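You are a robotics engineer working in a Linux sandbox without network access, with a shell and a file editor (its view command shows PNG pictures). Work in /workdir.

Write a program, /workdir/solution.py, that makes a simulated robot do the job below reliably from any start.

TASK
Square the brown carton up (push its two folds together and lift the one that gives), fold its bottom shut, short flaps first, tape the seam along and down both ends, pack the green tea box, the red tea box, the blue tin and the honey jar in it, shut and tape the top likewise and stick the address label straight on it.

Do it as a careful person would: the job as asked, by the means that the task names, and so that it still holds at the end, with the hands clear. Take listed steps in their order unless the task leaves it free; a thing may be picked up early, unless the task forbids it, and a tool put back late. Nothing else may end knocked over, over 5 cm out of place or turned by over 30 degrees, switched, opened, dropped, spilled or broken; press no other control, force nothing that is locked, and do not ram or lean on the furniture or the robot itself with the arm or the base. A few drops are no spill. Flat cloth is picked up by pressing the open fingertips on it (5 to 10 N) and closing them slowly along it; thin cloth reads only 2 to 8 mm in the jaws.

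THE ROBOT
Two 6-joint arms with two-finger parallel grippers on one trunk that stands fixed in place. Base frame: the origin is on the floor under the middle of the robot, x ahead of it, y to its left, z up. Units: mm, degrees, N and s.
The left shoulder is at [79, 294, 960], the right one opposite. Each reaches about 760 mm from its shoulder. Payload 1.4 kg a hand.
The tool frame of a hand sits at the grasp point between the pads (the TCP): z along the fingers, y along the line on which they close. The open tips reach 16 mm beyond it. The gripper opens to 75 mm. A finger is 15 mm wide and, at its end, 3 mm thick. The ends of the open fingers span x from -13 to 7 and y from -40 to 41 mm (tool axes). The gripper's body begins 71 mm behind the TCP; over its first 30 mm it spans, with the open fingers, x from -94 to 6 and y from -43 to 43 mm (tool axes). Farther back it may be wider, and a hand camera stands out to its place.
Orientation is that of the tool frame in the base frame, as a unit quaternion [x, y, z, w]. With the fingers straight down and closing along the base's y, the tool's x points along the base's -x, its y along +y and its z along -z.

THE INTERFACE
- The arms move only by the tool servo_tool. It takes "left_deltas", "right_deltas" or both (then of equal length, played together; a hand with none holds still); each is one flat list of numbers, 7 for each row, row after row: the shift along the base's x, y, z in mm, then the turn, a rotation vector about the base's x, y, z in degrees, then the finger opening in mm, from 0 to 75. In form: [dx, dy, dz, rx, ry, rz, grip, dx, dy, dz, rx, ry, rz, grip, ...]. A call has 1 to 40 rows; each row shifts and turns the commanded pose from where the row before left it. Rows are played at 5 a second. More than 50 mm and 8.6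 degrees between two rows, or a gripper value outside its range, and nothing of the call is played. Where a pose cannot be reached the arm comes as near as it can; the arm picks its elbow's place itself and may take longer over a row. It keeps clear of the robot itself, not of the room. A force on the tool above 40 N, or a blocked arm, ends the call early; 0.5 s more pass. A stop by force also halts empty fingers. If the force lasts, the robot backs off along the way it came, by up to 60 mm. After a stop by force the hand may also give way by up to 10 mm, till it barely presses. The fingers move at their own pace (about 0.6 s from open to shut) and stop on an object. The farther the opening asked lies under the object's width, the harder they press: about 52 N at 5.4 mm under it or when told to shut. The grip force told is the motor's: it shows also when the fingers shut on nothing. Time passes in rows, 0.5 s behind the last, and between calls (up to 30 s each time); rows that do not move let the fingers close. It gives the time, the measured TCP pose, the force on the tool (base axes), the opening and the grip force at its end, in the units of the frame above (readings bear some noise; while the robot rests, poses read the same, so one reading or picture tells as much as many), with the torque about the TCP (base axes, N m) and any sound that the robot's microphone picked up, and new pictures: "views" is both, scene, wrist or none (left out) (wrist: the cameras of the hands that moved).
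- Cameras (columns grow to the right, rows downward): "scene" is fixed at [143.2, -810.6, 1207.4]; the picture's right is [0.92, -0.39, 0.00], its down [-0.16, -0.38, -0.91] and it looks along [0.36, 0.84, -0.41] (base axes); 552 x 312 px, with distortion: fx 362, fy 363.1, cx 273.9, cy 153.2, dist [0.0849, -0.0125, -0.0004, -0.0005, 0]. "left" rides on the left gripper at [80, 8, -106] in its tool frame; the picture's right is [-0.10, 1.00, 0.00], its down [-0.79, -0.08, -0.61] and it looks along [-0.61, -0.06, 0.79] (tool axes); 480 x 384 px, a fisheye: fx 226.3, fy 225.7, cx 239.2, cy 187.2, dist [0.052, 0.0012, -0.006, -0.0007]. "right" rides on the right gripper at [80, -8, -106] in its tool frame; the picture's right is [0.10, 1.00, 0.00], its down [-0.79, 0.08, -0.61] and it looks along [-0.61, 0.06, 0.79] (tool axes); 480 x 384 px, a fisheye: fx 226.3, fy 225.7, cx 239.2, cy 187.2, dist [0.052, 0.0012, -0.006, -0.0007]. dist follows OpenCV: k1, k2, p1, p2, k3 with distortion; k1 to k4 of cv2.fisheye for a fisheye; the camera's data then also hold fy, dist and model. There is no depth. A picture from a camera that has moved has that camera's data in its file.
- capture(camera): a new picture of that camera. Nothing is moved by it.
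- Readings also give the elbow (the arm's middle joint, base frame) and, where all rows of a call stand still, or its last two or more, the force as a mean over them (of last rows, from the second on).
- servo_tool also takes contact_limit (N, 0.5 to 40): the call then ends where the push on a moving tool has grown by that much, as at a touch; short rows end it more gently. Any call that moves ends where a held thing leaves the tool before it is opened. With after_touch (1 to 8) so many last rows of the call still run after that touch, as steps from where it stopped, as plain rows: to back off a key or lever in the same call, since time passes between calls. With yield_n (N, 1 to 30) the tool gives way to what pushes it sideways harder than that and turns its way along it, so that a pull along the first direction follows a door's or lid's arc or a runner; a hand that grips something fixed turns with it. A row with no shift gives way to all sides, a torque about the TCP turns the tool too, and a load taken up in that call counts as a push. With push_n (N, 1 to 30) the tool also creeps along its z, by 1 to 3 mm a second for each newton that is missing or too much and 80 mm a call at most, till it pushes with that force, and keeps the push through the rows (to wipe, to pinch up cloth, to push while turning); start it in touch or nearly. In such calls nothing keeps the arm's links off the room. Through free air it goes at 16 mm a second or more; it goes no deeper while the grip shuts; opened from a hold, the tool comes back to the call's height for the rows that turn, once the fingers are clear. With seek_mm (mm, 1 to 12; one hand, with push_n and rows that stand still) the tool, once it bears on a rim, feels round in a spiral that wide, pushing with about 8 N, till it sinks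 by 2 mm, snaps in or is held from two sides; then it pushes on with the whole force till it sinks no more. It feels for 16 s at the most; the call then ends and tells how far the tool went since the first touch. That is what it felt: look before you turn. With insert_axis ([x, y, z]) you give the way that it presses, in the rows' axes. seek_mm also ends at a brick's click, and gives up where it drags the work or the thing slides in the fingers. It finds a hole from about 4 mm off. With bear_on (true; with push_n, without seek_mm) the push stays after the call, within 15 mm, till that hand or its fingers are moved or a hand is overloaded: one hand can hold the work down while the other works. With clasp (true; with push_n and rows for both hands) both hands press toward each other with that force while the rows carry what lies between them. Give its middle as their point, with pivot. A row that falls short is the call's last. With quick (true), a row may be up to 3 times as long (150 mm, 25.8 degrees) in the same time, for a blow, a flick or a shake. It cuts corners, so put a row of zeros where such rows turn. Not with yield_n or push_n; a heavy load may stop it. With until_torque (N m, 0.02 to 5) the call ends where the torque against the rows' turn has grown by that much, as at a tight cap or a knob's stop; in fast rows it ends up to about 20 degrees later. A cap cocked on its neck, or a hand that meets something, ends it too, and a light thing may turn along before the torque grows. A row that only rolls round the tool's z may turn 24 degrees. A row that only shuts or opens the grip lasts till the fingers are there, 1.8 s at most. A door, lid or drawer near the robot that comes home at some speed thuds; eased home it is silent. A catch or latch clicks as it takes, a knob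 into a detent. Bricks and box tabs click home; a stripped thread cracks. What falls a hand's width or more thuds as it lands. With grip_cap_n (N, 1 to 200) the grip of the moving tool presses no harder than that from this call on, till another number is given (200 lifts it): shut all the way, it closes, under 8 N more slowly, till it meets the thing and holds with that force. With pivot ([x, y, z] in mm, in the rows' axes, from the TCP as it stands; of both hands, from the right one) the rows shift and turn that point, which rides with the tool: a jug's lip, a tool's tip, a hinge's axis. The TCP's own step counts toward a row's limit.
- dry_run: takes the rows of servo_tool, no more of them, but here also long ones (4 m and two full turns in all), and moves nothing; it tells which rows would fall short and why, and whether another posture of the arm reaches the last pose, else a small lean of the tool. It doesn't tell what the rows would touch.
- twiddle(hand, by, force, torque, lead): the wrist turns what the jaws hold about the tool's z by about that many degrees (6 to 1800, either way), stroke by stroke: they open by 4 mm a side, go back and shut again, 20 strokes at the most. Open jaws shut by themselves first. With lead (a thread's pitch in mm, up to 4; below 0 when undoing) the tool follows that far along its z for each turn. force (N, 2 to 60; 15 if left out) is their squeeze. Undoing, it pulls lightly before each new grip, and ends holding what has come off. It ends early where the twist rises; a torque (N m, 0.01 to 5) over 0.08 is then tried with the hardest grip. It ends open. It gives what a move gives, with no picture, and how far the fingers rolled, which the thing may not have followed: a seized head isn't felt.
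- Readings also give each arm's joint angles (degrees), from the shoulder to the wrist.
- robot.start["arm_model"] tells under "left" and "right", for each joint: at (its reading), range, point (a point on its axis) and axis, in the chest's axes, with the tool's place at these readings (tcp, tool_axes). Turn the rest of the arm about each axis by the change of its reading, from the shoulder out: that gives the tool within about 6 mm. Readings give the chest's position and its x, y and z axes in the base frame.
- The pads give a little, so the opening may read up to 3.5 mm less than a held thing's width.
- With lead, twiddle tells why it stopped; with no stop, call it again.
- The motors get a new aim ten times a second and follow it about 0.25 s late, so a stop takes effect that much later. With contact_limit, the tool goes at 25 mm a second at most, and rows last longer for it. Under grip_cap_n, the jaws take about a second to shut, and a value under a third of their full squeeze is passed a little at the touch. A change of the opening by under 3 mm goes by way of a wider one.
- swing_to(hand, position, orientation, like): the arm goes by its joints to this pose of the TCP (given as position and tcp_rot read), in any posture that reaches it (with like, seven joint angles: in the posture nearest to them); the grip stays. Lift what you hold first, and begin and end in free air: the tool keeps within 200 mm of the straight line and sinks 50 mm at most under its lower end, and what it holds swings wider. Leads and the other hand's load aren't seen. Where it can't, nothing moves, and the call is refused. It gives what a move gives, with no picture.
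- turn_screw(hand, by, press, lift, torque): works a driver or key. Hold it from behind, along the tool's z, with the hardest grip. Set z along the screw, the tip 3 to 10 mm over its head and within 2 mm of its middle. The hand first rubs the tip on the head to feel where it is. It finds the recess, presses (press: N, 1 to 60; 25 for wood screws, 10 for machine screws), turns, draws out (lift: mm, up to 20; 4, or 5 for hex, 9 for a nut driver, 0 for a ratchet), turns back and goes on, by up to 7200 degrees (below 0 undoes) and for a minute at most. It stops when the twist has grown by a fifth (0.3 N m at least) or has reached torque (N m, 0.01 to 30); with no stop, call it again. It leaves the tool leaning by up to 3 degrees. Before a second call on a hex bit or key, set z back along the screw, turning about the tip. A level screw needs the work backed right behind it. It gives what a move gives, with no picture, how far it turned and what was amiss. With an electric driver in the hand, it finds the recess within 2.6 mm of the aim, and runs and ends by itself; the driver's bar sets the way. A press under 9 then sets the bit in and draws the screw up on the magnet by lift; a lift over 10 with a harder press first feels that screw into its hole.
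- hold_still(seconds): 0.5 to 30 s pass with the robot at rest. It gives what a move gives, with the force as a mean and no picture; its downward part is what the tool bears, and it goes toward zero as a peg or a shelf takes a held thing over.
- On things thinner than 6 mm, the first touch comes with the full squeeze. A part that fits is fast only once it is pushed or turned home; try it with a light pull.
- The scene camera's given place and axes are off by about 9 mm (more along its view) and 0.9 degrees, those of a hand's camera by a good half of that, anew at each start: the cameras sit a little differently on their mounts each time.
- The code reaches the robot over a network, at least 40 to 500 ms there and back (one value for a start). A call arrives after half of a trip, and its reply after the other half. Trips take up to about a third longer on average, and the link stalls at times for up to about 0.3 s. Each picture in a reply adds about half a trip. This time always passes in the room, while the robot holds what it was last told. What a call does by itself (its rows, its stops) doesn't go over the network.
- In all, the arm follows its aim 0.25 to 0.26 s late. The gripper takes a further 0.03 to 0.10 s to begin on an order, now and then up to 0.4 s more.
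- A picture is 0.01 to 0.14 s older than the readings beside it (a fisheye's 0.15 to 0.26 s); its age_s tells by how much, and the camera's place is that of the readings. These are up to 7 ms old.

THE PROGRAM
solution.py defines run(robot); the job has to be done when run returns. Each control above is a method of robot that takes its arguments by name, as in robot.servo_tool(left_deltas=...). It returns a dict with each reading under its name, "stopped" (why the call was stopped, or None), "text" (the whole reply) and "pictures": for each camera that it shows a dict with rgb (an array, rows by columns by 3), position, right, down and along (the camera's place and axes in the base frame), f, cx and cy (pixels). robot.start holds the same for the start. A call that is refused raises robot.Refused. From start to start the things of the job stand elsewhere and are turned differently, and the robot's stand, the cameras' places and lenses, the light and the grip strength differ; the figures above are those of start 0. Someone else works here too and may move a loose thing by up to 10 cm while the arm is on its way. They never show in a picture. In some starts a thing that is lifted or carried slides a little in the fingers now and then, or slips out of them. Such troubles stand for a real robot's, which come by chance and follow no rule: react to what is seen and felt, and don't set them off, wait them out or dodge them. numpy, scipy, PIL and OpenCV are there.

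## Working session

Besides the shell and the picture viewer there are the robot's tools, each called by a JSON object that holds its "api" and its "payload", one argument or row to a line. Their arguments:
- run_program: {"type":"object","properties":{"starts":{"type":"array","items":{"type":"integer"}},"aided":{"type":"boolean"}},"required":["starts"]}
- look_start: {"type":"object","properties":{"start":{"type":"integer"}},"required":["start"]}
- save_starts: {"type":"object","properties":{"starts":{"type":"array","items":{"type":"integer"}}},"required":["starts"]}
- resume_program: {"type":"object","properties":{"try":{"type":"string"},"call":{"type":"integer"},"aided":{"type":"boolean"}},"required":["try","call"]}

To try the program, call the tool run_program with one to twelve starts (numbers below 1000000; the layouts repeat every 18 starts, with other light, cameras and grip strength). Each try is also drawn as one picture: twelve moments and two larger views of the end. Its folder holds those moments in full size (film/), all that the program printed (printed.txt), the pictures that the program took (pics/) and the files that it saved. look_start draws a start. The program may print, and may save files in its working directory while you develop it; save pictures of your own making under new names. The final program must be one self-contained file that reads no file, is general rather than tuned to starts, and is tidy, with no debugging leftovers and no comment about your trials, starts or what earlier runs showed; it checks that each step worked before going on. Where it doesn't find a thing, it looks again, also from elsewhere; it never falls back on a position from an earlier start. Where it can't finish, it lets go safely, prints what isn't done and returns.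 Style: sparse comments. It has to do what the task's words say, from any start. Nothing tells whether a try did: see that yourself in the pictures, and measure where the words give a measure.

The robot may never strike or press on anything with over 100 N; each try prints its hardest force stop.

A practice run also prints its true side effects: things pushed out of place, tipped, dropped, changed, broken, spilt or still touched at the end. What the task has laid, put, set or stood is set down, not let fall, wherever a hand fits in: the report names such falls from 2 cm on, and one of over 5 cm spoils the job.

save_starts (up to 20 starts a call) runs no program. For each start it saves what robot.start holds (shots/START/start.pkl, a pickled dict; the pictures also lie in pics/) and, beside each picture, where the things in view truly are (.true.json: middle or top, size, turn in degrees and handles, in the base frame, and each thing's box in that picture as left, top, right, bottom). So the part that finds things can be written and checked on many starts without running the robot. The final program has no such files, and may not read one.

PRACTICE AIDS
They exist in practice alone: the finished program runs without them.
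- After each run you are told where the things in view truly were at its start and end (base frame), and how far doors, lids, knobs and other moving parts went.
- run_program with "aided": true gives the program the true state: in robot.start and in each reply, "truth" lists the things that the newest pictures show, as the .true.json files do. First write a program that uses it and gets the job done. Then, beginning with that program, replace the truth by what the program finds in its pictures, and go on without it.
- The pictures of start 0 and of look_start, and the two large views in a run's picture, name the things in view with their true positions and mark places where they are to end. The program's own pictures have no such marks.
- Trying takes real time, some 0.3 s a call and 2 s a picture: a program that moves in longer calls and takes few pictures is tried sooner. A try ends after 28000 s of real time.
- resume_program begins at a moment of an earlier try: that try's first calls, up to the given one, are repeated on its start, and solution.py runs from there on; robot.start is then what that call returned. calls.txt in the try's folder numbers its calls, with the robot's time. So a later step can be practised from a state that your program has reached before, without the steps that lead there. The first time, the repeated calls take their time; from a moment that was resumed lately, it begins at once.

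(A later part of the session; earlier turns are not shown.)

View /workdir/runs/002_start8/pics/000_scene.png

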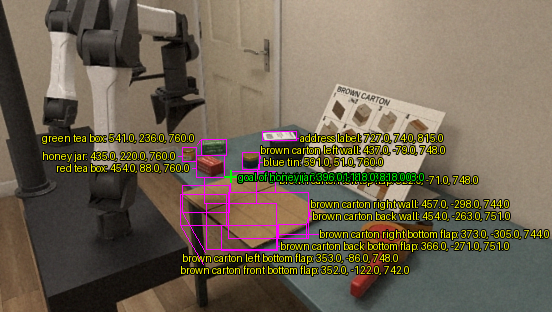

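```bash
cd /workdir; cat > solution.py <<'EOF'
import numpy as np, pickle
from scipy.spatial.transform import Rotation as Rot

DOWN = Rot.from_quat([0,1,0,0])
def rz(a): return Rot.from_euler('z',a,degrees=True)
def ry(a): return Rot.from_euler('y',a,degrees=True)
def rx(a): return Rot.from_euler('x',a,degrees=True)

def run(robot):
    s = robot.start
    print([m for m in dir(robot) if not m.startswith('_')])
    cmd = {h:[np.array(s[h+'_position']), Rot.from_quat(s[h+'_tcp_rot'])] for h in ('left','right')}
    log=[]
    def go(h,p,R,views='wrist',g=75):
        p=np.array(p,float)
        d=p-cmd[h][0]; rv=(R*cmd[h][1].inv()).as_rotvec(degrees=True)
        n=int(max(1,np.ceil(np.linalg.norm(d)/30),np.ceil(np.linalg.norm(rv)/7)))
        rows=[float(x) for x in list(d/n)+list(rv/n)+[g]]*n+[0,0,0,0,0,0,g]*2
        r=robot.servo_tool(**{h+'_deltas':rows,'views':views})
        cmd[h]=[p,R]
        print('cmd',h,p,'got',r[h+'_position'],'rot err',(Rot.from_quat(r[h+'_tcp_rot'])*R.inv()).as_rotvec(degrees=True).round(1),r['stopped'],r[h+'_wrist_force'])
        log.append(r)
        return r
    r=go('right',[480,-150,1050],ry(-15)*DOWN)
    print(r['text']); print(r.keys())
    go('right',[580,-150,950],ry(-25)*DOWN)
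    go('right',[580,-250,950],ry(-25)*DOWN)
    go('right',[450,-450,1000],DOWN,views='both')
    go('right',[500,-500,900],DOWN,views='both')
    go('right',[450,-500,880],ry(-20)*DOWN,views='both')
    go('right',[560,-500,880],DOWN,views='both')
    r=go('right',[450,-480,880],rz(-80)*ry(-20)*DOWN,views='both')
    r=go('right',[450,-560,880],rz(60)*ry(-10)*DOWN,views='both')
    for t in r['truth']: print(t)
    go('left',[620,185,900],ry(-20)*DOWN,views='both')
    print(robot.dry_run(left_deltas=[300,0,0,0,0,0,75]))
    pickle.dump(log,open('log.pkl','wb'))
EOF
```

```text
(no output)
```

{"api": "run_program", "payload": {
  "starts": [0],
  "aided": true
}}

```text
start 0: the program ran to its end; ended at 27 s after 11 calls; force stops 0; side effects: none; picture: runs/003_start0/film.png
truly, at the start (base frame, mm): brown carton middle [430.0, -130.0, 742.0], turned -79.0 degrees; green tea box middle [384.0, 87.0, 760.0], turned -159.0 degrees; brown carton inside top [386.0, -139.0, 818.0], turned -79.0 degrees; red tea box middle [380.0, 195.0, 760.0], turned -153.0 degrees; blue tin middle [530.0, 77.0, 760.0], turned -5.0 degrees; honey jar middle [532.0, 250.0, 760.0], turned 75.0 degrees; address label middle [664.0, 185.0, 815.0], turned -104.0 degrees; brown carton left bottom flap middle [340.0, -112.0, 748.0], turned to 0.0 degrees (shut 90.0, open 0.0); brown carton front bottom flap middle [342.0, -147.0, 742.0], turned to 0.0 degrees (shut 90.0, open 0.0); brown carton left wall middle [423.0, -96.0, 748.0], turned to 2.0 degrees (shut 90.0, open 0.0); brown carton back bottom flap middle [371.0, -294.0, 751.0], turned to 0.0 degrees (shut 90.0, open 0.0); brown carton left top flap middle [506.0, -80.0, 748.0], turned to 0.0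 degrees (shut 90.0, open 0.0); label feeder middle [689.0, 179.0, 777.0], turned -104.0 degrees; brown carton right bottom flap middle [381.0, -328.0, 744.0], turned to -0.0 degrees (shut 90.0, open 0.0); brown carton back wall middle [458.0, -277.0, 751.0], turned to 178.0 degrees (shut 90.0, open 0.0); brown carton front top flap middle [517.0, -113.0, 742.0], turned to 0.0 degrees (shut 90.0, open 0.0)
truly, at the end (base frame, mm): brown carton middle [430.0, -130.0, 742.0], turned -79.0 degrees; green tea box middle [384.0, 87.0, 760.0], turned -159.0 degrees; brown carton inside top [386.0, -139.0, 818.0], turned -79.0 degrees; red tea box middle [380.0, 195.0, 760.0], turned -153.0 degrees; blue tin middle [530.0, 77.0, 760.0], turned -5.0 degrees; honey jar middle [532.0, 250.0, 760.0], turned 75.0 degrees; address label middle [664.0, 185.0, 815.0], turned -104.0 degrees; label feeder middle [689.0, 179.0, 777.0], turned -104.0 degrees; red tape gun middle [519.0, -450.0, 769.0], turned 27.0 degrees; brown carton right bottom flap middle [381.0, -328.0, 744.0], turned to -0.0 degrees (shut 90.0, open 0.0); brown carton right wall middle [465.0, -312.0, 744.0], turned to 2.0 degrees (shut 90.0, open 0.0); brown carton back bottom flap middle [371.0, -294.0, 751.0], turned to 0.0 degrees (shut 90.0, open 0.0); brown carton back wall middle [458.0, -277.0, 751.0], turned to 178.0 degrees (shut 90.0, open 0.0); brown carton left top flap middle [506.0, -80.0, 748.0], turned to 0.0 degrees (shut 90.0, open 0.0); brown carton back top flap middle [545.0, -261.0, 751.0], turned to 0.0 degrees (shut 90.0, open 0.0); brown carton front top flap middle [517.0, -113.0, 742.0], turned to 0.0 degrees (shut 90.0, open 0.0)
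truly, parts that move: brown carton left bottom flap turns from 90 (shut) to 0 (open) degrees: 0 at the start, 0 to 0 on the way, 0 at the end; brown carton front bottom flap turns from 90 (shut) to 0 (open) degrees: 0 at the start, 0 to 0 on the way, 0 at the end; brown carton left wall turns from 90 (shut) to 0 (open) degrees: 2 at the start, 2 to 2 on the way, 2 at the end; brown carton back bottom flap turns from 90 (shut) to 0 (open) degrees: 0 at the start, 0 to 0 on the way, 0 at the end; brown carton left top flap turns from 90 (shut) to 0 (open) degrees: 0 at the start, 0 to 0 on the way, 0 at the end; brown carton right bottom flap turns from 90 (shut) to 0 (open) degrees: -0 at the start, -0 to -0 on the way, -0 at the end; brown carton back wall turns from 90 (shut) to 0 (open) degrees: 178 at the start, 178 to 178 on the way, 178 at the end; brown carton front top flap turns from 90 (shut) to 0 (open) degrees: 0 at the start, 0 to 0 on the way, 0 at the end
op': [386.0, -139.0, 818.0], 'size': [208.0, 138.0], 'yaw': -79.0}, {'name': 'red tea box', 'centre': [380.0, 195.0, 760.0], 'size': [85.0, 52.0, 40.0], 'yaw': -153.0, 'tilt': 0, 'foot_top_z': [740.0, 780.0]}, {'name': 'blue tin', 'centre': [530.0, 77.0, 760.0], 'size': [58.0, 58.0, 40.0], 'yaw': -5.0, 'tilt': 0, 'foot_top_z': [740.0, 780.0]}, {'name': 'honey jar', 'centre': [532.0, 250.0, 760.0], 'size': [46.0, 46.0, 41.0], 'yaw': 75.0, 'tilt': 0, 'foot_top_z': [740.0, 781.0]}, {'name': 'address label', 'centre': [664.0, 185.0, 815.0], 'size': [76.0, 114.0, 0.0], 'yaw': -104.0, 'tilt': 0, 'foot_top_z': [814.0, 816.0]}, {'name': 'label feeder', 'centre': [689.0, 179.0, 777.0], 'size': [120.0, 118.0, 75.0], 'yaw': -104.0, 'tilt': 0, 'foot_top_z': [740.0, 815.0]}, {'name': 'red tape gun', 'centre': [519.0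, -450.0, 769.0], 'size': [307.0, 125.0, 58.0], 'yaw': 27.0, 'tilt': 0, 'foot_top_z': [740.0, 798.0], 'handles': [[443.0, -508.0, 769.0]]}, {'name': 'brown carton right bottom flap', 'centre': [381.0, -328.0, 744.0], 'handles': [[347.0, -310.0, 744.0]], 'moves': 'turns', 'axis': [-0.19, 0.98, -0.03], 'pivot': [419.0, -321.0, 744.0], 'now': -0.0, 'shut_open': [90.0, 0.0]}, {'name': 'brown carton right wall', 'centre': [465.0, -312.0, 744.0], 'moves': 'turns', 'axis': [-0.98, -0.19, 0.0], 'pivot': [450.0, -238.0, 743.0], 'now': 2.0, 'shut_open': [90.0, 0.0]}, {'name': 'brown carton back bottom flap', 'centre': [371.0, -294.0, 751.0], 'handles': [[348.0, -335.0, 751.0]], 'moves': 'turns', 'axis': [0.19, -0.98, 0.0], 'pivot': [408.0, -287.0, 751.0], 'now': 0.0, 'shut_open': [90.0, 0.0]}, {'name': 'brown carton back wall', 'centre': [458.0, -277.0, 751.0], 'moves': 'turns', 'axis': [-0.98, -0.19, 0.0], 'pivot': [479.0, -385.0, 749.0], 'now': 178.0, 'shut_open': [90.0, 0.0]}, {'name': 'brown carton left top flap', 'centre': [506.0, -80.0, 748.0], 'handles': [[536.0, -74.0, 748.0]], 'moves': 'turns', 'axis': [-0.19, 0.98, -0.03], 'pivot': [469.0, -87.0, 748.0], 'now': 0.0, 'shut_open': [90.0, 0.0]}, {'name': 'brown carton back top flap', 'centre': [545.0, -261.0, 751.0], 'handles': [[574.0, -255.0, 751.0]], 'moves': 'turns', 'axis': [-0.19, 0.98, 0.0], 'pivot': [508.0, -268.0, 751.0], 'now': 0.0, 'shut_open': [90.0, 0.0]}, {'name': 'brown carton front top flap', 'centre': [517.0, -113.0, 742.0], 'handles': [[546.0, -108.0, 742.0]], 'moves': 'turns', 'axis': [0.19, -0.98, 0.0], 'pivot': [479.0, -121.0, 742.0], 'now': 0.0, 'shut_open': [90.0, 0.0]}], 'pictures': {}}
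```

```bash
cd /workdir; ls runs/003_start0 runs/003_start0/pics runs/003_start0/film; cut -c1-500 runs/003_start0/printed.txt | grep -v "^{'name" ; cat runs/003_start0/calls.txt | cut -c1-200
```

```text
runs/003_start0:
calls.txt
film
film.png
log.pkl
pics
printed.txt
solution.py

runs/003_start0/film:
00_0s.png
01_6s.png
02_9s.png
03_9s.png
04_11s.png
05_13s.png
06_15s.png
07_18s.png
08_24s.png
09_24s.png
10_26s.png
11_27s.png

runs/003_start0/pics:
000_left.json
000_left.png
000_right.json
000_right.png
000_scene.json
000_scene.png
001_right.json
001_right.png
002_right.json
002_right.png
003_right.json
003_right.png
005_right.json
005_right.png
005_scene.json
005_scene.png
006_right.json
006_right.png
006_scene.json
006_scene.png
007_right.json
007_right.png
007_scene.json
007_scene.png
008_right.json
008_right.png
008_scene.json
008_scene.png
009_right.json
009_right.png
009_scene.json
009_scene.png
010_right.json
010_right.png
010_scene.json
010_scene.png
011_left.json
011_left.png
011_scene.json
011_scene.png
['Refused', 'start']
cmd right [ 480. -150. 1050.] got [422.7, -134.8, 1036.5] rot err [0.8 2.9 0.2] None [-2.7, -1.4, -1.4]
time_s: 2.0
left_position: [375.6, 184.5, 955.1]
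left_tcp_rot: [-0.001, 1.0, -0.003, -0.001]
left_wrist_force: [0.1, 0.7, 0.5]
left_moment: [-0.04, -0.02, 0.02]
left_opening: 75.0
left_grip_force: 0.1
left_joint angles: [17.7, 23.5, 0.0, 81.9, 74.6, 89.7, 17.8]
left_elbow: [179.0, 262.0, 1202.1]
right_position: [422.7, -134.8, 1036.5]
right_tcp_rot: [-0.001, 0.994, 0.007, 0.105]
right_wrist_force: [-2.7, -1.4, -1.4]
right_moment: [0.1, -0.05, -0.01]
right_opening: 75.0
right_grip_force: 0.0
right_joint angles: [23.7, 31.3, 0.0, 50.2, 87.1, 94.1, 23.2]
right_elbow: [204.1, -237.2, 1185.1]
right hand out of reach, approached as far as the arm can: row 7 (row 7: joint 4 at its end (1 is at the shoulder); short by 31.0 mm and 2.0 degrees)
right joints allow a turn about the tool's z of: [90.0, -150.0]
chest position: [0.1, -0.0, 959.9]
chest axes: [[1.0, 0.0, 0.0], [0.0, 1.0, 0.0], [0.0, 0.0, 1.0]]
dict_keys(['stopped', 'text', 'time_s', 'left_position', 'left_tcp_rot', 'left_wrist_force', 'left_moment', 'left_opening', 'left_grip_force', 'left_joint angles', 'left_elbow', 'right_position', 'right_tcp_rot', 'right_wrist_force', 'right_moment', 'right_opening', 'right_grip_force', 'right_joint angles', 'right_elbow', 'right hand out of reach, approached as far as the arm can', "right joints allow a turn about the tool's z of", 'chest position', 'chest axes', 'truth', 'pictures'])
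cmd right [ 580. -150.  950.] got [521.5, -135.0, 936.3] rot err [0.8 3.8 0.3] None [-3.3, -0.1, -0.5]
cmd right [ 580. -250.  950.] got [521.8, -237.2, 934.2] rot err [-0.1  3.9 -0. ] None [1.9, 0.7, 0.5]
cmd right [ 450. -450. 1000.] got [398.7, -427.4, 984.2] rot err [ 0.3  1.9 -0.2] None [4.0, -0.5, 1.6]
cmd right [ 500. -500.  900.] got [445.1, -476.1, 886.2] rot err [ 0.5  2.3 -0.2] None [-2.9, 2.0, 0.3]
cmd right [ 450. -500.  880.] got [397.5, -478.8, 862.2] rot err [0.1 2.9 0.1] None [2.7, -1.0, -0.7]
cmd right [ 560. -500.  880.] got [503.4, -482.5, 864.9] rot err [-0.7 -2.1 -0.1] None [-5.9, 2.1, -2.0]
cmd right [ 450. -480.  880.] got [386.7, -458.1, 861.6] rot err [0.9 0.1 0.5] None [1.7, -0.3, 0.0]
cmd right [ 450. -560.  880.] got [386.4, -537.9, 864.9] rot err [-0.4  0.1 -0. ] None [-0.9, 0.7, 0.1]
cmd left [620. 185. 900.] got [569.0, 183.8, 912.6] rot err [-0.3  3.7 -0.1] None [-3.5, 0.3, 0.4]
{'stopped': None, 'text': "left hand would fall short: row 1 (row 1: the arm can't take that pose from this posture; short by 299.0 mm and 0.0 degrees; no clear posture reaches the last pose from here)", 'left hand would fall short': "row 1 (row 1: the arm can't take that pose from this posture; short by 299.0 mm and 0.0 degrees; no clear posture reaches the last pose from here)", 'truth': [{'name': 'brown carton', 'centre': [430.0, -130.0, 742.0], 'size': [220.0, 101.0, 4.0], 'yaw': -79.0, 'til
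1 2.0 s servo_tool
2 4.2 s servo_tool
3 6.2 s servo_tool
4 8.8 s servo_tool
5 11.1 s servo_tool
6 13.1 s servo_tool
7 14.8 s servo_tool
8 18.5 s servo_tool
9 24.0 s servo_tool
10 26.5 s servo_tool
11 26.9 s dry_run
```

View /workdir/runs/003_start0/film.png

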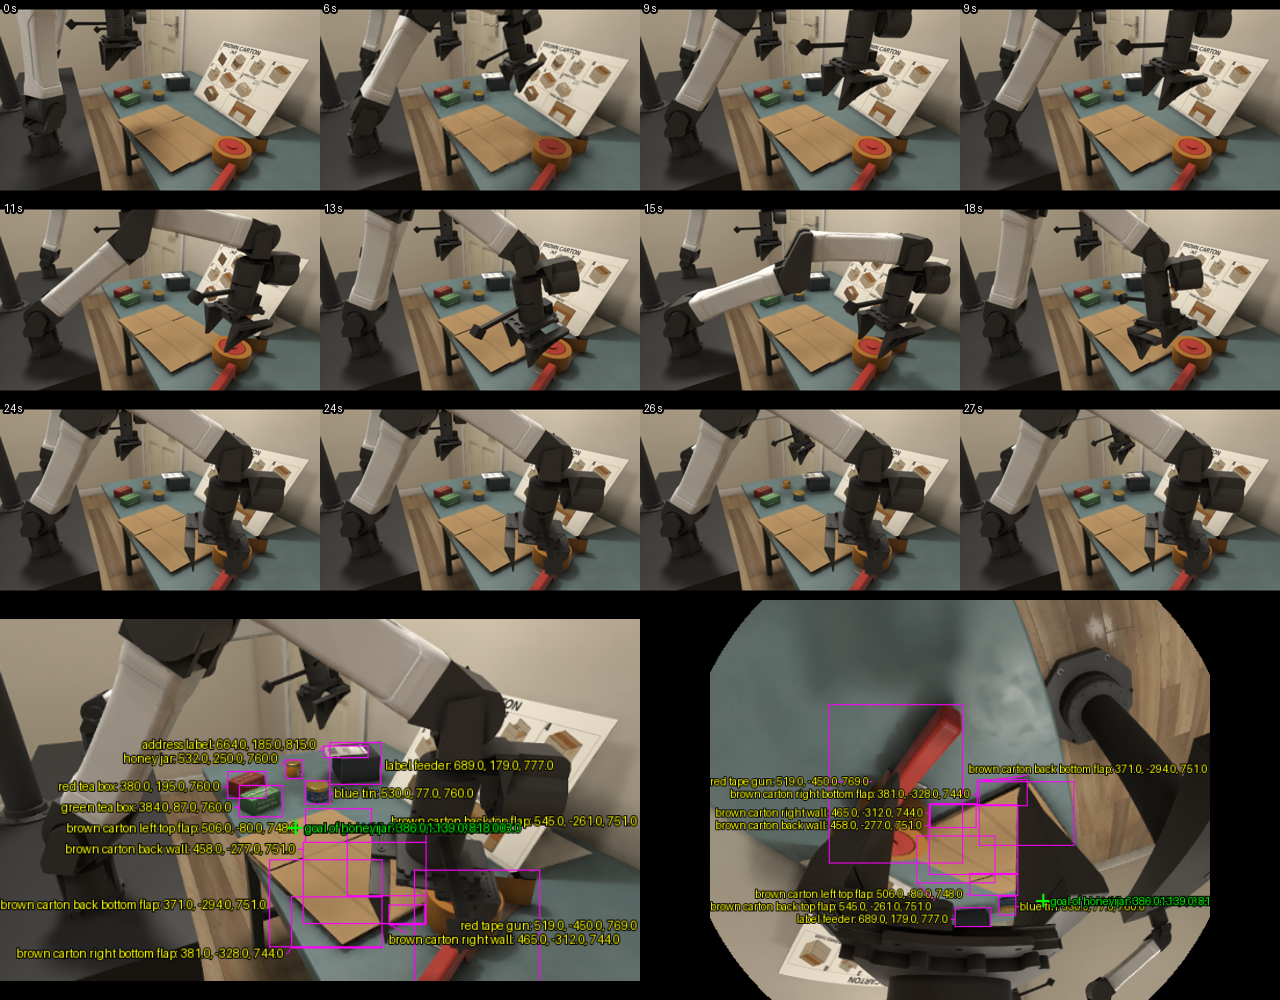

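```bash
cd /workdir; cat > mont.py <<'EOF'
#!/usr/bin/env python3
# usage: mont.py out cols scale files...
import sys
from PIL import Image, ImageDraw
out,cols,sc=sys.argv[1],int(sys.argv[2]),float(sys.argv[3])
fs=sys.argv[4:]
ims=[]
for f in fs:
    crop=None
    if '@' in f:
        f,c=f.split('@'); crop=[int(x) for x in c.split(',')]
    im=Image.open(f).convert('RGB')
    if crop: im=im.crop(crop)
    im=im.resize((int(im.width*sc),int(im.height*sc)),Image.LANCZOS)
    ImageDraw.Draw(im).text((3,3),'/'.join(f.split('/')[-3:]).replace('pics/','').replace('.png',''),fill=(255,255,0))
    ims.append(im)
w=max(i.width for i in ims);h=max(i.height for i in ims)
rows=(len(ims)+cols-1)//cols
W=Image.new('RGB',(w*cols,h*rows))
for k,im in enumerate(ims): W.paste(im,((k%cols)*w,(k//cols)*h))
W.save(out)
EOF
chmod +x mont.py; P=runs/003_start0/pics; ./mont.py v/a.png 3 1.2 $P/00{3,5,6,7,8,9}_right.png  $P/010_right.png $P/011_left.png $P/002_right.png
./mont.py v/b.png 2 4 shots/5/pics/000_scene.png@330,65,552,250 shots/13/pics/000_scene.png@330,65,552,250 shots/8/pics/000_scene.png@290,190,470,312 shots/14/pics/000_scene.png@340,190,520,312
```

```text
(no output)
```

View /workdir/v/a.png

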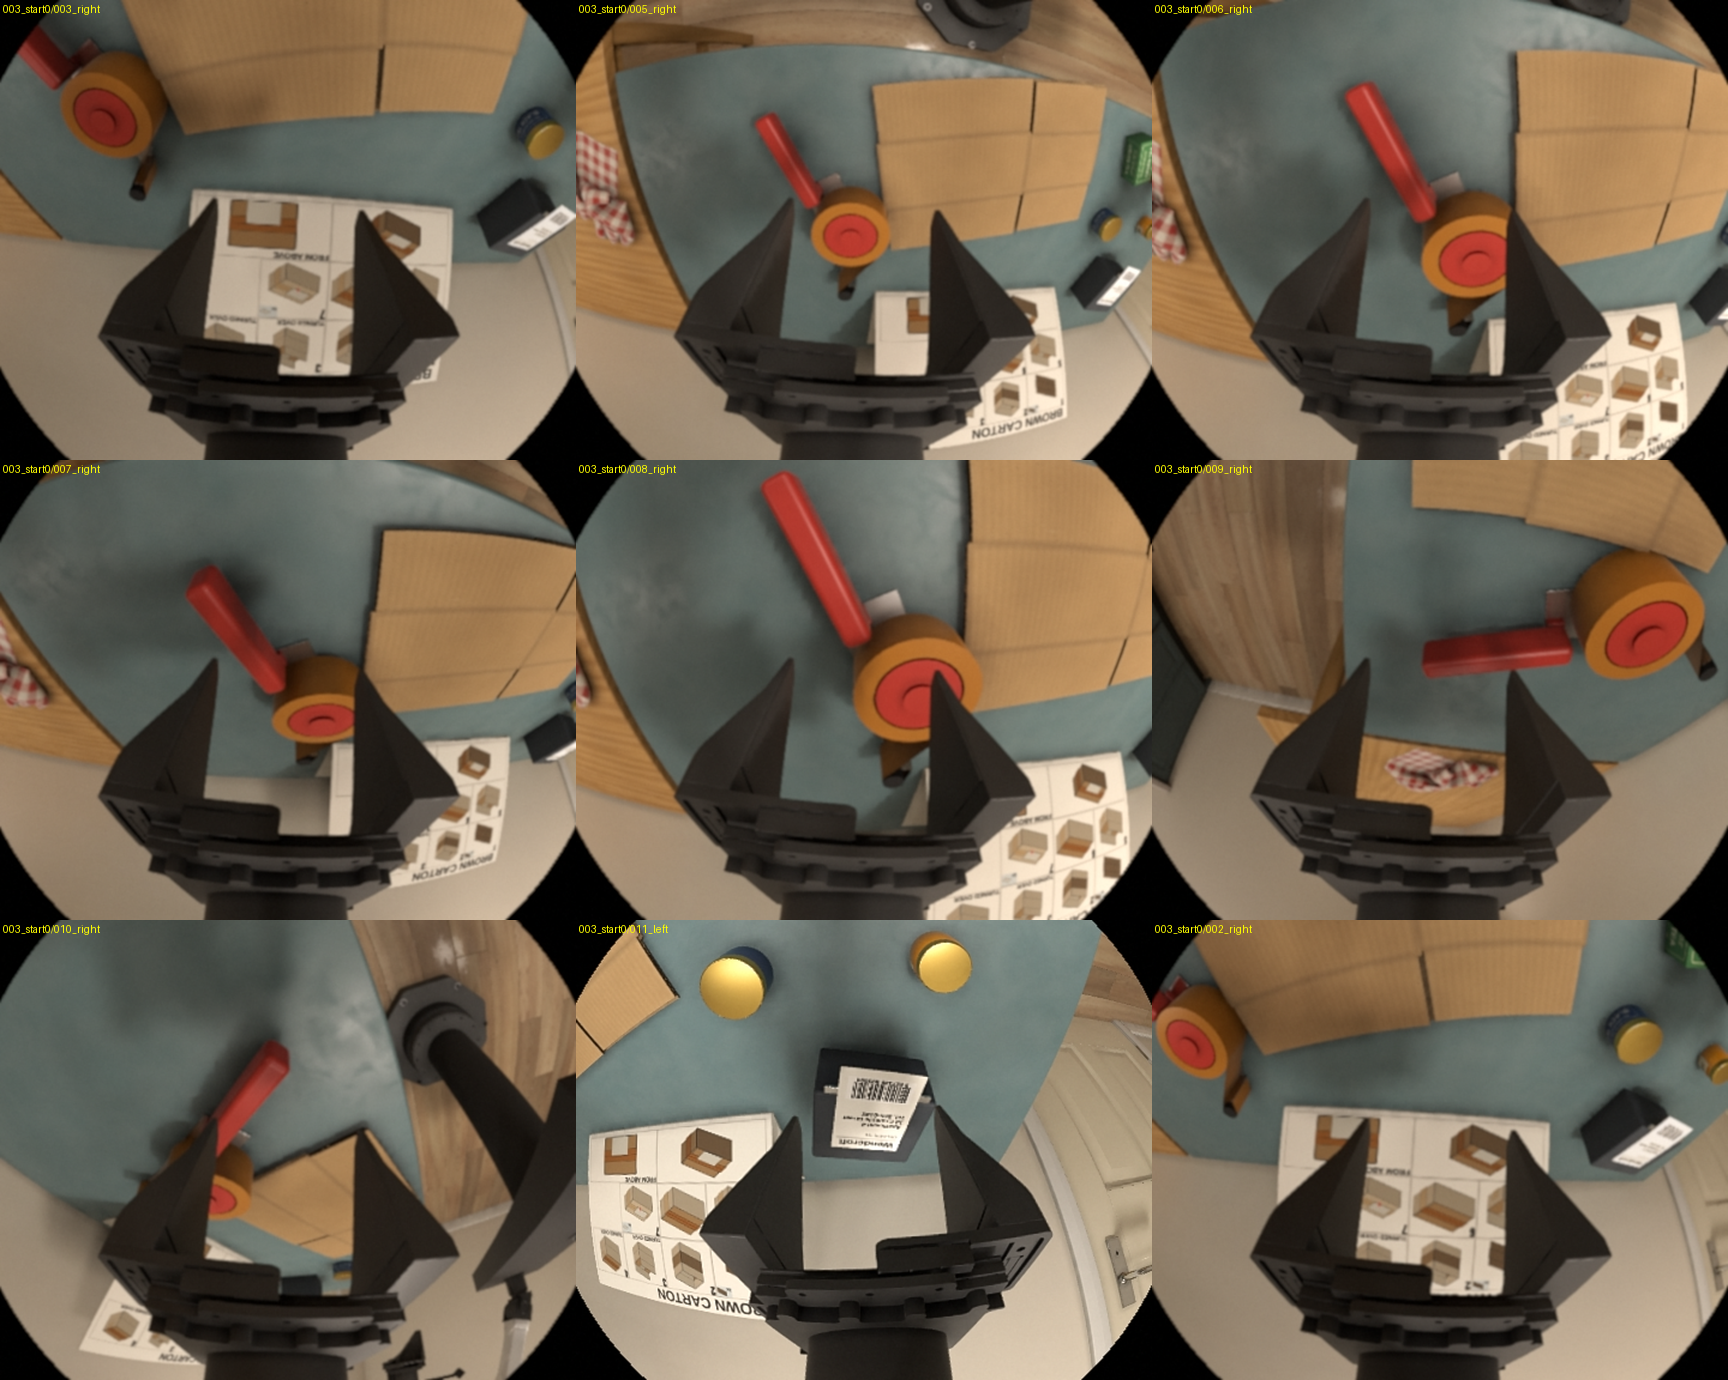

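View /workdir/v/b.png

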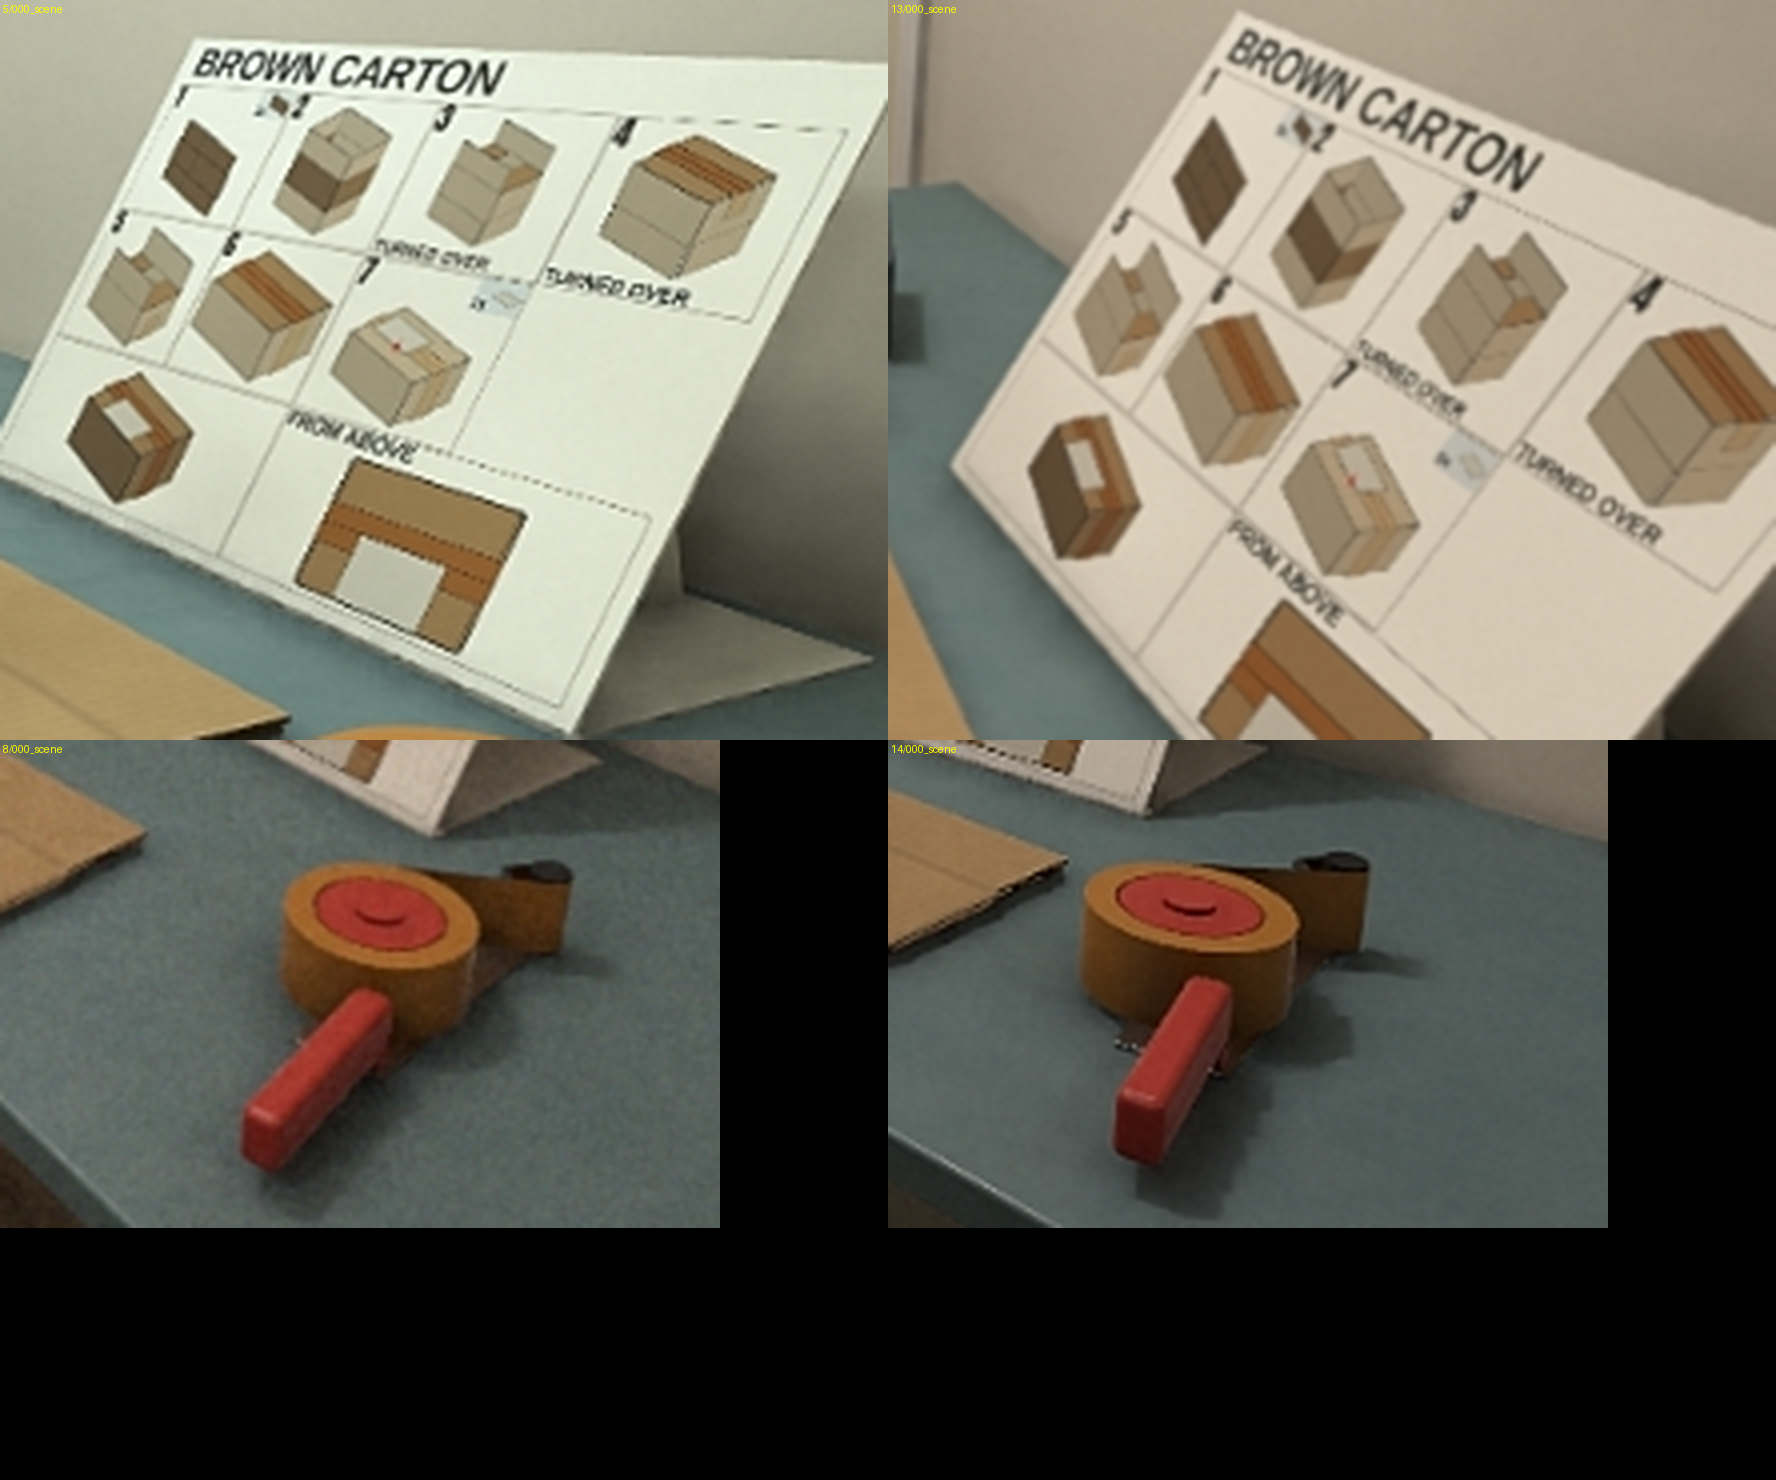

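```bash
cd /workdir; mkdir -p src exp; cat > src/kin.py <<'EOF'
import numpy as np
import cv2
from scipy.spatial.transform import Rotation as Rot

HANDS = ('left', 'right')
SIDE = {'left': 1.0, 'right': -1.0}
X, Y, Z = np.eye(3)


def unit(v):
    v = np.asarray(v, float)
    return v / np.linalg.norm(v)


def turn(axis, deg):
    return Rot.from_rotvec(unit(axis) * np.radians(deg)).as_matrix()


def rotvec(R):
    return Rot.from_matrix(R).as_rotvec(degrees=True)


def from_rotvec(v):
    return Rot.from_rotvec(v, degrees=True).as_matrix()


def pose(p=(0, 0, 0), R=np.eye(3)):
    T = np.eye(4)
    T[:3, :3], T[:3, 3] = R, p
    return T


def inv(T):
    return pose(-T[:3, :3].T @ T[:3, 3], T[:3, :3].T)


def at(T, p):
    return np.asarray(p, float) @ T[:3, :3].T + T[:3, 3]


def axes(z, x):
    """Tool axes: fingers along z, camera side as near to x as may be."""
    z = unit(z)
    x = unit(np.asarray(x, float) - z * np.dot(x, z))
    return np.column_stack([x, np.cross(z, x), z])


def wrap(a, period=360.0):
    return (a + period / 2) % period - period / 2


def chain(hand, q):
    """Tool pose, and each joint's point and axis, at the six joint angles."""
    s = SIDE[hand]
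    R = turn(Z, -s * q[0])
    p1 = np.array([60.0, 300.0 * s, 960.0])
    p2 = p1 + 20.0 * R[:, 0]
    p3 = p2 + 264.0 * (R @ turn(Y, q[1]))[:, 2]
    p4 = p3 + 252.2 * (R @ turn(Y, q[1] + q[2] - 13.76))[:, 2]
    R4 = R @ turn(Y, q[1] + q[2] + q[3])
    p5 = p4 + 74.0 * R4[:, 2]
    R5 = R4 @ turn(X, -s * (q[4] - 90.0))
    R6 = R5 @ turn(Z, -s * q[5])
    tool = pose(p5 + R6 @ [44.0, 0.0, 166.2], R6)
    return (tool, np.array([p1, p2, p3, p4, p5, p5]),
            np.array([-s * Z, R[:, 1], R[:, 1], R[:, 1], -s * R4[:, 0], -s * R5[:, 2]]))


LOW = np.array([-148.0, -88.0, 20.0, -88.0, 2.0, -118.0])
HIGH = np.array([173.0, 118.0, 175.0, 88.0, 178.0, 118.0])


def joints(hand, T):
    """Joint angles for a tool pose and their least margin in degrees (below 0: out of reach)."""
    s = SIDE[hand]
    w = at(T, [-44.0, 0.0, -166.2]) - [60.0, 300.0 * s, 960.0]
    az = np.degrees(np.arctan2(w[1], w[0]))
    M = turn(Z, -az) @ T[:3, :3]
    pitch = np.degrees(np.arctan2(M[0, 2], M[2, 2]))
    pitch += 360.0 * (pitch < -45.0)
    side = np.degrees(np.arcsin(np.clip(-M[1, 2], -1, 1)))
    roll = np.degrees(np.arctan2(M[1, 0], M[1, 1]))
    r = np.hypot(w[0], w[1]) - 20.0 - 74.0 * np.sin(np.radians(pitch))
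    h = w[2] - 74.0 * np.cos(np.radians(pitch))
    c = (r * r + h * h - 264.0 ** 2 - 252.2 ** 2) / (2 * 264.0 * 252.2)
    bend = np.arccos(np.clip(c, -1, 1))
    q2 = np.degrees(np.arctan2(r, h) - np.arctan2(252.2 * np.sin(bend), 264.0 + 252.2 * np.cos(bend)))
    q3 = np.degrees(bend) + 13.76
    q = np.array([-s * az, q2, q3, pitch - q2 - q3, 90.0 - s * side, -s * roll])
    return q, min(np.min(q - LOW), np.min(HIGH - q)) - 100.0 * max(0.0, c - 1.0)
EOF
python3 -c "
import sys,pickle; sys.path.insert(0,'src')
from kin import *
np.set_printoptions(precision=1,suppress=True)
L=pickle.load(open('runs/003_start0/log.pkl','rb'))+[pickle.load(open(f'shots/{i}/start.pkl','rb')) for i in range(3)]
for r in L:
  for h in HANDS:
    if h=='left' and r is not L[9] and r['time_s']>0: continue
    q=np.delete(r[h+'_joint angles'],2); T=chain(h,q)[0]
    M=pose(r[h+'_position'],Rot.from_quat(r[h+'_tcp_rot']).as_matrix())
    print(h,q,T[:3,3]-M[:3,3],rotvec(T[:3,:3]@M[:3,:3].T),joints(h,M)[0]-q)
"
```

```text
right [23.7 31.3 50.2 87.1 94.1 23.2] [ 0.1 -0.1  0.4] [-0. -0. -0.] [ 0.  -0.   0.2 -0.1 -0.  -0. ]
right [20.2 41.2 58.5 60.  96.5 18.9] [-0.1 -0.2 -0. ] [-0.1 -0.1  0. ] [-0.   0.1 -0.2  0.1 -0.1  0. ]
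right [ 8.1 34.4 70.2 54.6 93.1  7.6] [-0.1 -0.3 -0.2] [-0.1  0.1 -0.1] [ 0.  -0.   0.1 -0.1 -0.1 -0. ]
right [-18.3  32.7  61.8  87.5  90.4 -18. ] [-0.3 -0.1  0. ] [-0.1  0.1 -0.1] [-0.   0.  -0.  -0.  -0.1 -0.1]
right [-22.2  49.5  55.8  77.   90.4 -22. ] [-0.6  0.1  0.2] [ 0. -0.  0.] [ 0.   0.2 -0.3  0.1  0.   0.1]
right [-28.5  23.1 103.3  38.4  81.8 -27.5] [-0.1 -0.3  0.4] [-0.  -0.1 -0. ] [ 0.1  0.1 -0.1  0.1  0.   0. ]
right [-20.5  66.9  27.1  83.9  90.  -20.5] [-0.1  0.3 -0.1] [-0.   0.1  0.1] [-0.1 -0.  -0.  -0.  -0.1  0.1]
right [-24.1  20.1 107.6  41.2 105.6  53.8] [ 0.   0.4 -0.1] [0.  0.1 0.1] [-0.1 -0.1  0.1 -0.1  0.   0.1]
right [-33.9  32.4  88.1  60.   80.4 -93.8] [ 0.  -0.2  0.2] [-0.  -0.  -0.1] [ 0.  -0.   0.   0.   0.  -0.1]
left [12.9 66.1 16.9 81.  93.3 12.5] [ 0.  -0.3  0.8] [0.  0.  0.1] [-0.  -1.   2.3 -1.3 -0.  -0.1]
right [-33.9  32.4  88.1  60.   80.4 -93.8] [-0.1 -0.2  0.2] [-0.  -0.  -0.1] [ 0.   0.   0.   0.   0.  -0.1]
left [17.7 23.5 81.9 74.6 89.7 17.8] [-0.3 -0.  -0.3] [ 0.1 -0.  -0. ] [-0.   0.1 -0.2  0.1 -0.1 -0. ]
right [40.4  9.2 88.9 81.6 89.6 40.2] [0.2 0.2 0.3] [ 0.  -0.1 -0. ] [-0.   0.   0.1  0.  -0.  -0. ]
left [29.8 13.9 94.9 72.3 90.4 29.6] [-0.3  0.1  0. ] [ 0.1  0.1 -0.1] [-0.  -0.   0.  -0.1 -0.   0. ]
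right [19.6 18.5 88.7 72.8 89.8 19.5] [-0.1 -0.2 -0. ] [-0. -0. -0.] [-0.   0.1 -0.1  0.  -0.1 -0. ]
left [-23.8   5.9  91.6  81.9  90.6 -23.6] [-0.2 -0.1  0.2] [-0.  -0.1 -0. ] [ 0.   0.1 -0.1  0.   0.   0.1]
right [26.4  8.1 88.2 83.5 89.7 26.3] [-0.1  0.2 -0. ] [-0.1 -0.  -0. ] [-0.1  0.   0.  -0.  -0.1 -0.1]
```

```bash
cd /workdir; cat > src/rig0.py <<'EOF'


import pickle, time
np.set_printoptions(precision=1, suppress=True, linewidth=200)
DOWN = axes(-Z, -X)


def blend(A, B, t):
    return pose(A[:3, 3] + t * (B[:3, 3] - A[:3, 3]),
                from_rotvec(t * rotvec(B[:3, :3] @ A[:3, :3].T)) @ A[:3, :3])


class Rig:
    def __init__(self, robot):
        self.robot = robot
        self.now = robot.start
        self.cmd = {h: self.read(h) for h in HANDS}
        self.grip = {h: (0.0 if self.now[h + '_grip_force'] > 5 else float(np.clip(self.now[h + '_opening'],0,75))) for h in HANDS}
        self.truth = {}
        self.log = []
        self.n = 0
        self.note(self.now)

    def note(self, r):
        for t in r.get('truth', []):
            self.truth[t['name'].replace('brown carton ', '')] = dict(t, n=self.n)
        e = {k: v for k, v in r.items() if k not in ('text',)}
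        e['cmd'] = {h: self.cmd[h].copy() for h in HANDS}
        e['grip'] = dict(self.grip)
        e['n'] = self.n
        with open('log.pkl', 'ab') as f:
            pickle.dump(e, f)

    def read(self, h):
        return pose(self.now[h + '_position'], Rot.from_quat(self.now[h + '_tcp_rot']).as_matrix())

    def force(self, h):
        return np.array(self.now[h + '_wrist_force'])

    def capture(self, cam):
        r = self.robot.capture(camera=cam)
        self.n += 1
        self.note(r)
        return r

    def play(self, paths, views='none', **opts):
        n = max(len(p) for p in paths.values())
        for h, path in paths.items():
            m = min(joints(h, T)[1] for T, g in path)
            if m < 0:
                k = int(np.argmin([joints(h, T)[1] for T, g in path]))
                print('   !! reach', h, k, joints(h, path[k][0]))
        for k in range(0, n, 40):
            args = dict(opts)
            for h, path in paths.items():
                rows = []
                for i in range(k, min(n, k + 40)):
                    T, g = path[min(i, len(path) - 1)]
                    C = self.cmd[h]
                    rows += [*(T[:3, 3] - C[:3, 3]), *rotvec(T[:3, :3] @ C[:3, :3].T), g]
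                    self.cmd[h], self.grip[h] = T, g
                args[h + '_deltas'] = [float(v) for v in rows]
            self.now = self.robot.servo_tool(views=views if k + 40 >= n else 'none', **args)
            self.n += 1
            odd = [l for l in self.now['text'].split('\n') if not l.startswith(('left_', 'right_', 'time_s', 'chest')) and 'joints allow' not in l]
            if odd or self.now['stopped']:
                print('   #%d' % self.n, self.now['stopped'], odd)
            broke = self.now['stopped'] or any('out of reach' in l for l in odd)
            if broke:
                for h in paths:
                    self.cmd[h] = self.read(h)
            self.note(self.now)
            if broke:
                return False
        return True

    def move(self, step=25.0, spin=6.0, grip=None, rest=0, **kw):
        goals = {h: kw.pop(h) for h in HANDS if h in kw}
        goals = {h: g if isinstance(g, list) else [g] for h, g in goals.items()}
        grips = {h: (grip.get(h, self.grip[h]) if isinstance(grip, dict) else self.grip[h] if grip is None else grip) for h in goals}
        paths = {h: [] for h in goals}
        last = {h: self.cmd[h] for h in goals}
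        for k in range(max(len(g) for g in goals.values())):
            nxt = {h: g[min(k, len(g) - 1)] for h, g in goals.items()}
            n = max(max(np.linalg.norm(nxt[h][:3, 3] - last[h][:3, 3]) / step,
                        np.linalg.norm(rotvec(nxt[h][:3, :3] @ last[h][:3, :3].T)) / spin) for h in goals)
            n = max(1, int(np.ceil(n - 1e-6)))
            for h in goals:
                paths[h] += [(blend(last[h], nxt[h], (i + 1) / n), grips[h]) for i in range(n)]
            last = nxt
        for h in goals:
            paths[h] += [paths[h][-1]] * rest
        return self.play(paths, **kw)

    def fix(self, n=2, **goals):
        for _ in range(n):
            new = {}
            for h, G in goals.items():
                M = self.read(h)
                new[h] = pose(self.cmd[h][:3, 3] + G[:3, 3] - M[:3, 3], G[:3, :3] @ M[:3, :3].T @ self.cmd[h][:3, :3])
            self.move(**new)

    def show(self, tag='', hands=HANDS, things=('brown carton',)):
        s = '#%d t%.0f %s' % (self.n, self.now['time_s'], tag)
        for h in hands:
            s += ' | %s %s e%s F%s o%.0f' % (h[0], self.read(h)[:3, 3].round(), (self.read(h)[:3, 3] - self.cmd[h][:3, 3]).round(), self.force(h).round(), self.now[h + '_opening'])
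        T = {k: t for k, t in self.truth.items() if t['n'] == self.n}
        for k in things:
            if k in T:
                s += ' | %s %s y%s t%s' % (k[-3:], [int(v) for v in T[k]['centre']], T[k].get('yaw'), T[k].get('tilt'))
        if 'brown carton' in things:
            s += ' ' + ' '.join('%s%d' % (''.join(w[0] for w in k.split()[:2]), t['now']) for k, t in sorted(T.items()) if 'now' in t and t['now'] != 0)
        print(s.replace('. ', ' ').replace('.]', ']').replace('  ', ' ').replace('  ', ' '))
EOF
cat > exp/e1.py <<'EOF'

def run(robot):
    import os
    print(os.getcwd(), os.path.exists('/workdir/src/kin.py'))
    g = Rig(robot)
    c = g.truth['brown carton']
    C = pose([c['centre'][0], c['centre'][1], 740], turn(Z, c['yaw']))   # x = u (right), y = v (away)
    u, v = C[:3, 0], C[:3, 1]
    def L(pu, pw, tilt): return pose(at(C, [pu, 0, pw]), axes(-Z*np.cos(np.radians(tilt)) + u*np.sin(np.radians(tilt)), -v))
    tipL = pose([3, 0, -16]); tipR = pose([3, 39, -16])
    g.move(left=L(-125, 60, 0)@tipL, right=L(285, 100, -40)@tipR, grip={'left': 0, 'right': 75}, views='both')
    g.fix(left=L(-125, 40, 0)@tipL, right=L(285, 40, -40)@tipR); g.show('above')
    for h in HANDS:
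        g.move(**{h: pose([0,0,-60])@g.cmd[h]}, step=4, contact_limit=6); g.show('touch')
        g.move(**{h: g.cmd[h]}, rest=2); g.show('still')
    g.move(left=pose(u*12)@g.cmd['left'], right=pose(-u*15)@g.cmd['right'], step=4, views='both'); g.show()
    for i in range(6):
        g.move(right=pose(-u*6)@g.cmd['right'], step=3); g.show()
    g.move(left=g.cmd['left'], right=g.cmd['right'], views='both'); g.show()
EOF
cat > mk <<'EOF'
#!/bin/bash
cd /workdir; cat src/kin.py src/rig0.py "$@" > solution.py; python3 -m py_compile solution.py; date
EOF
chmod +x mk; ./mk exp/e1.py
```

```text
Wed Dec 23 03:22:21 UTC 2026
```

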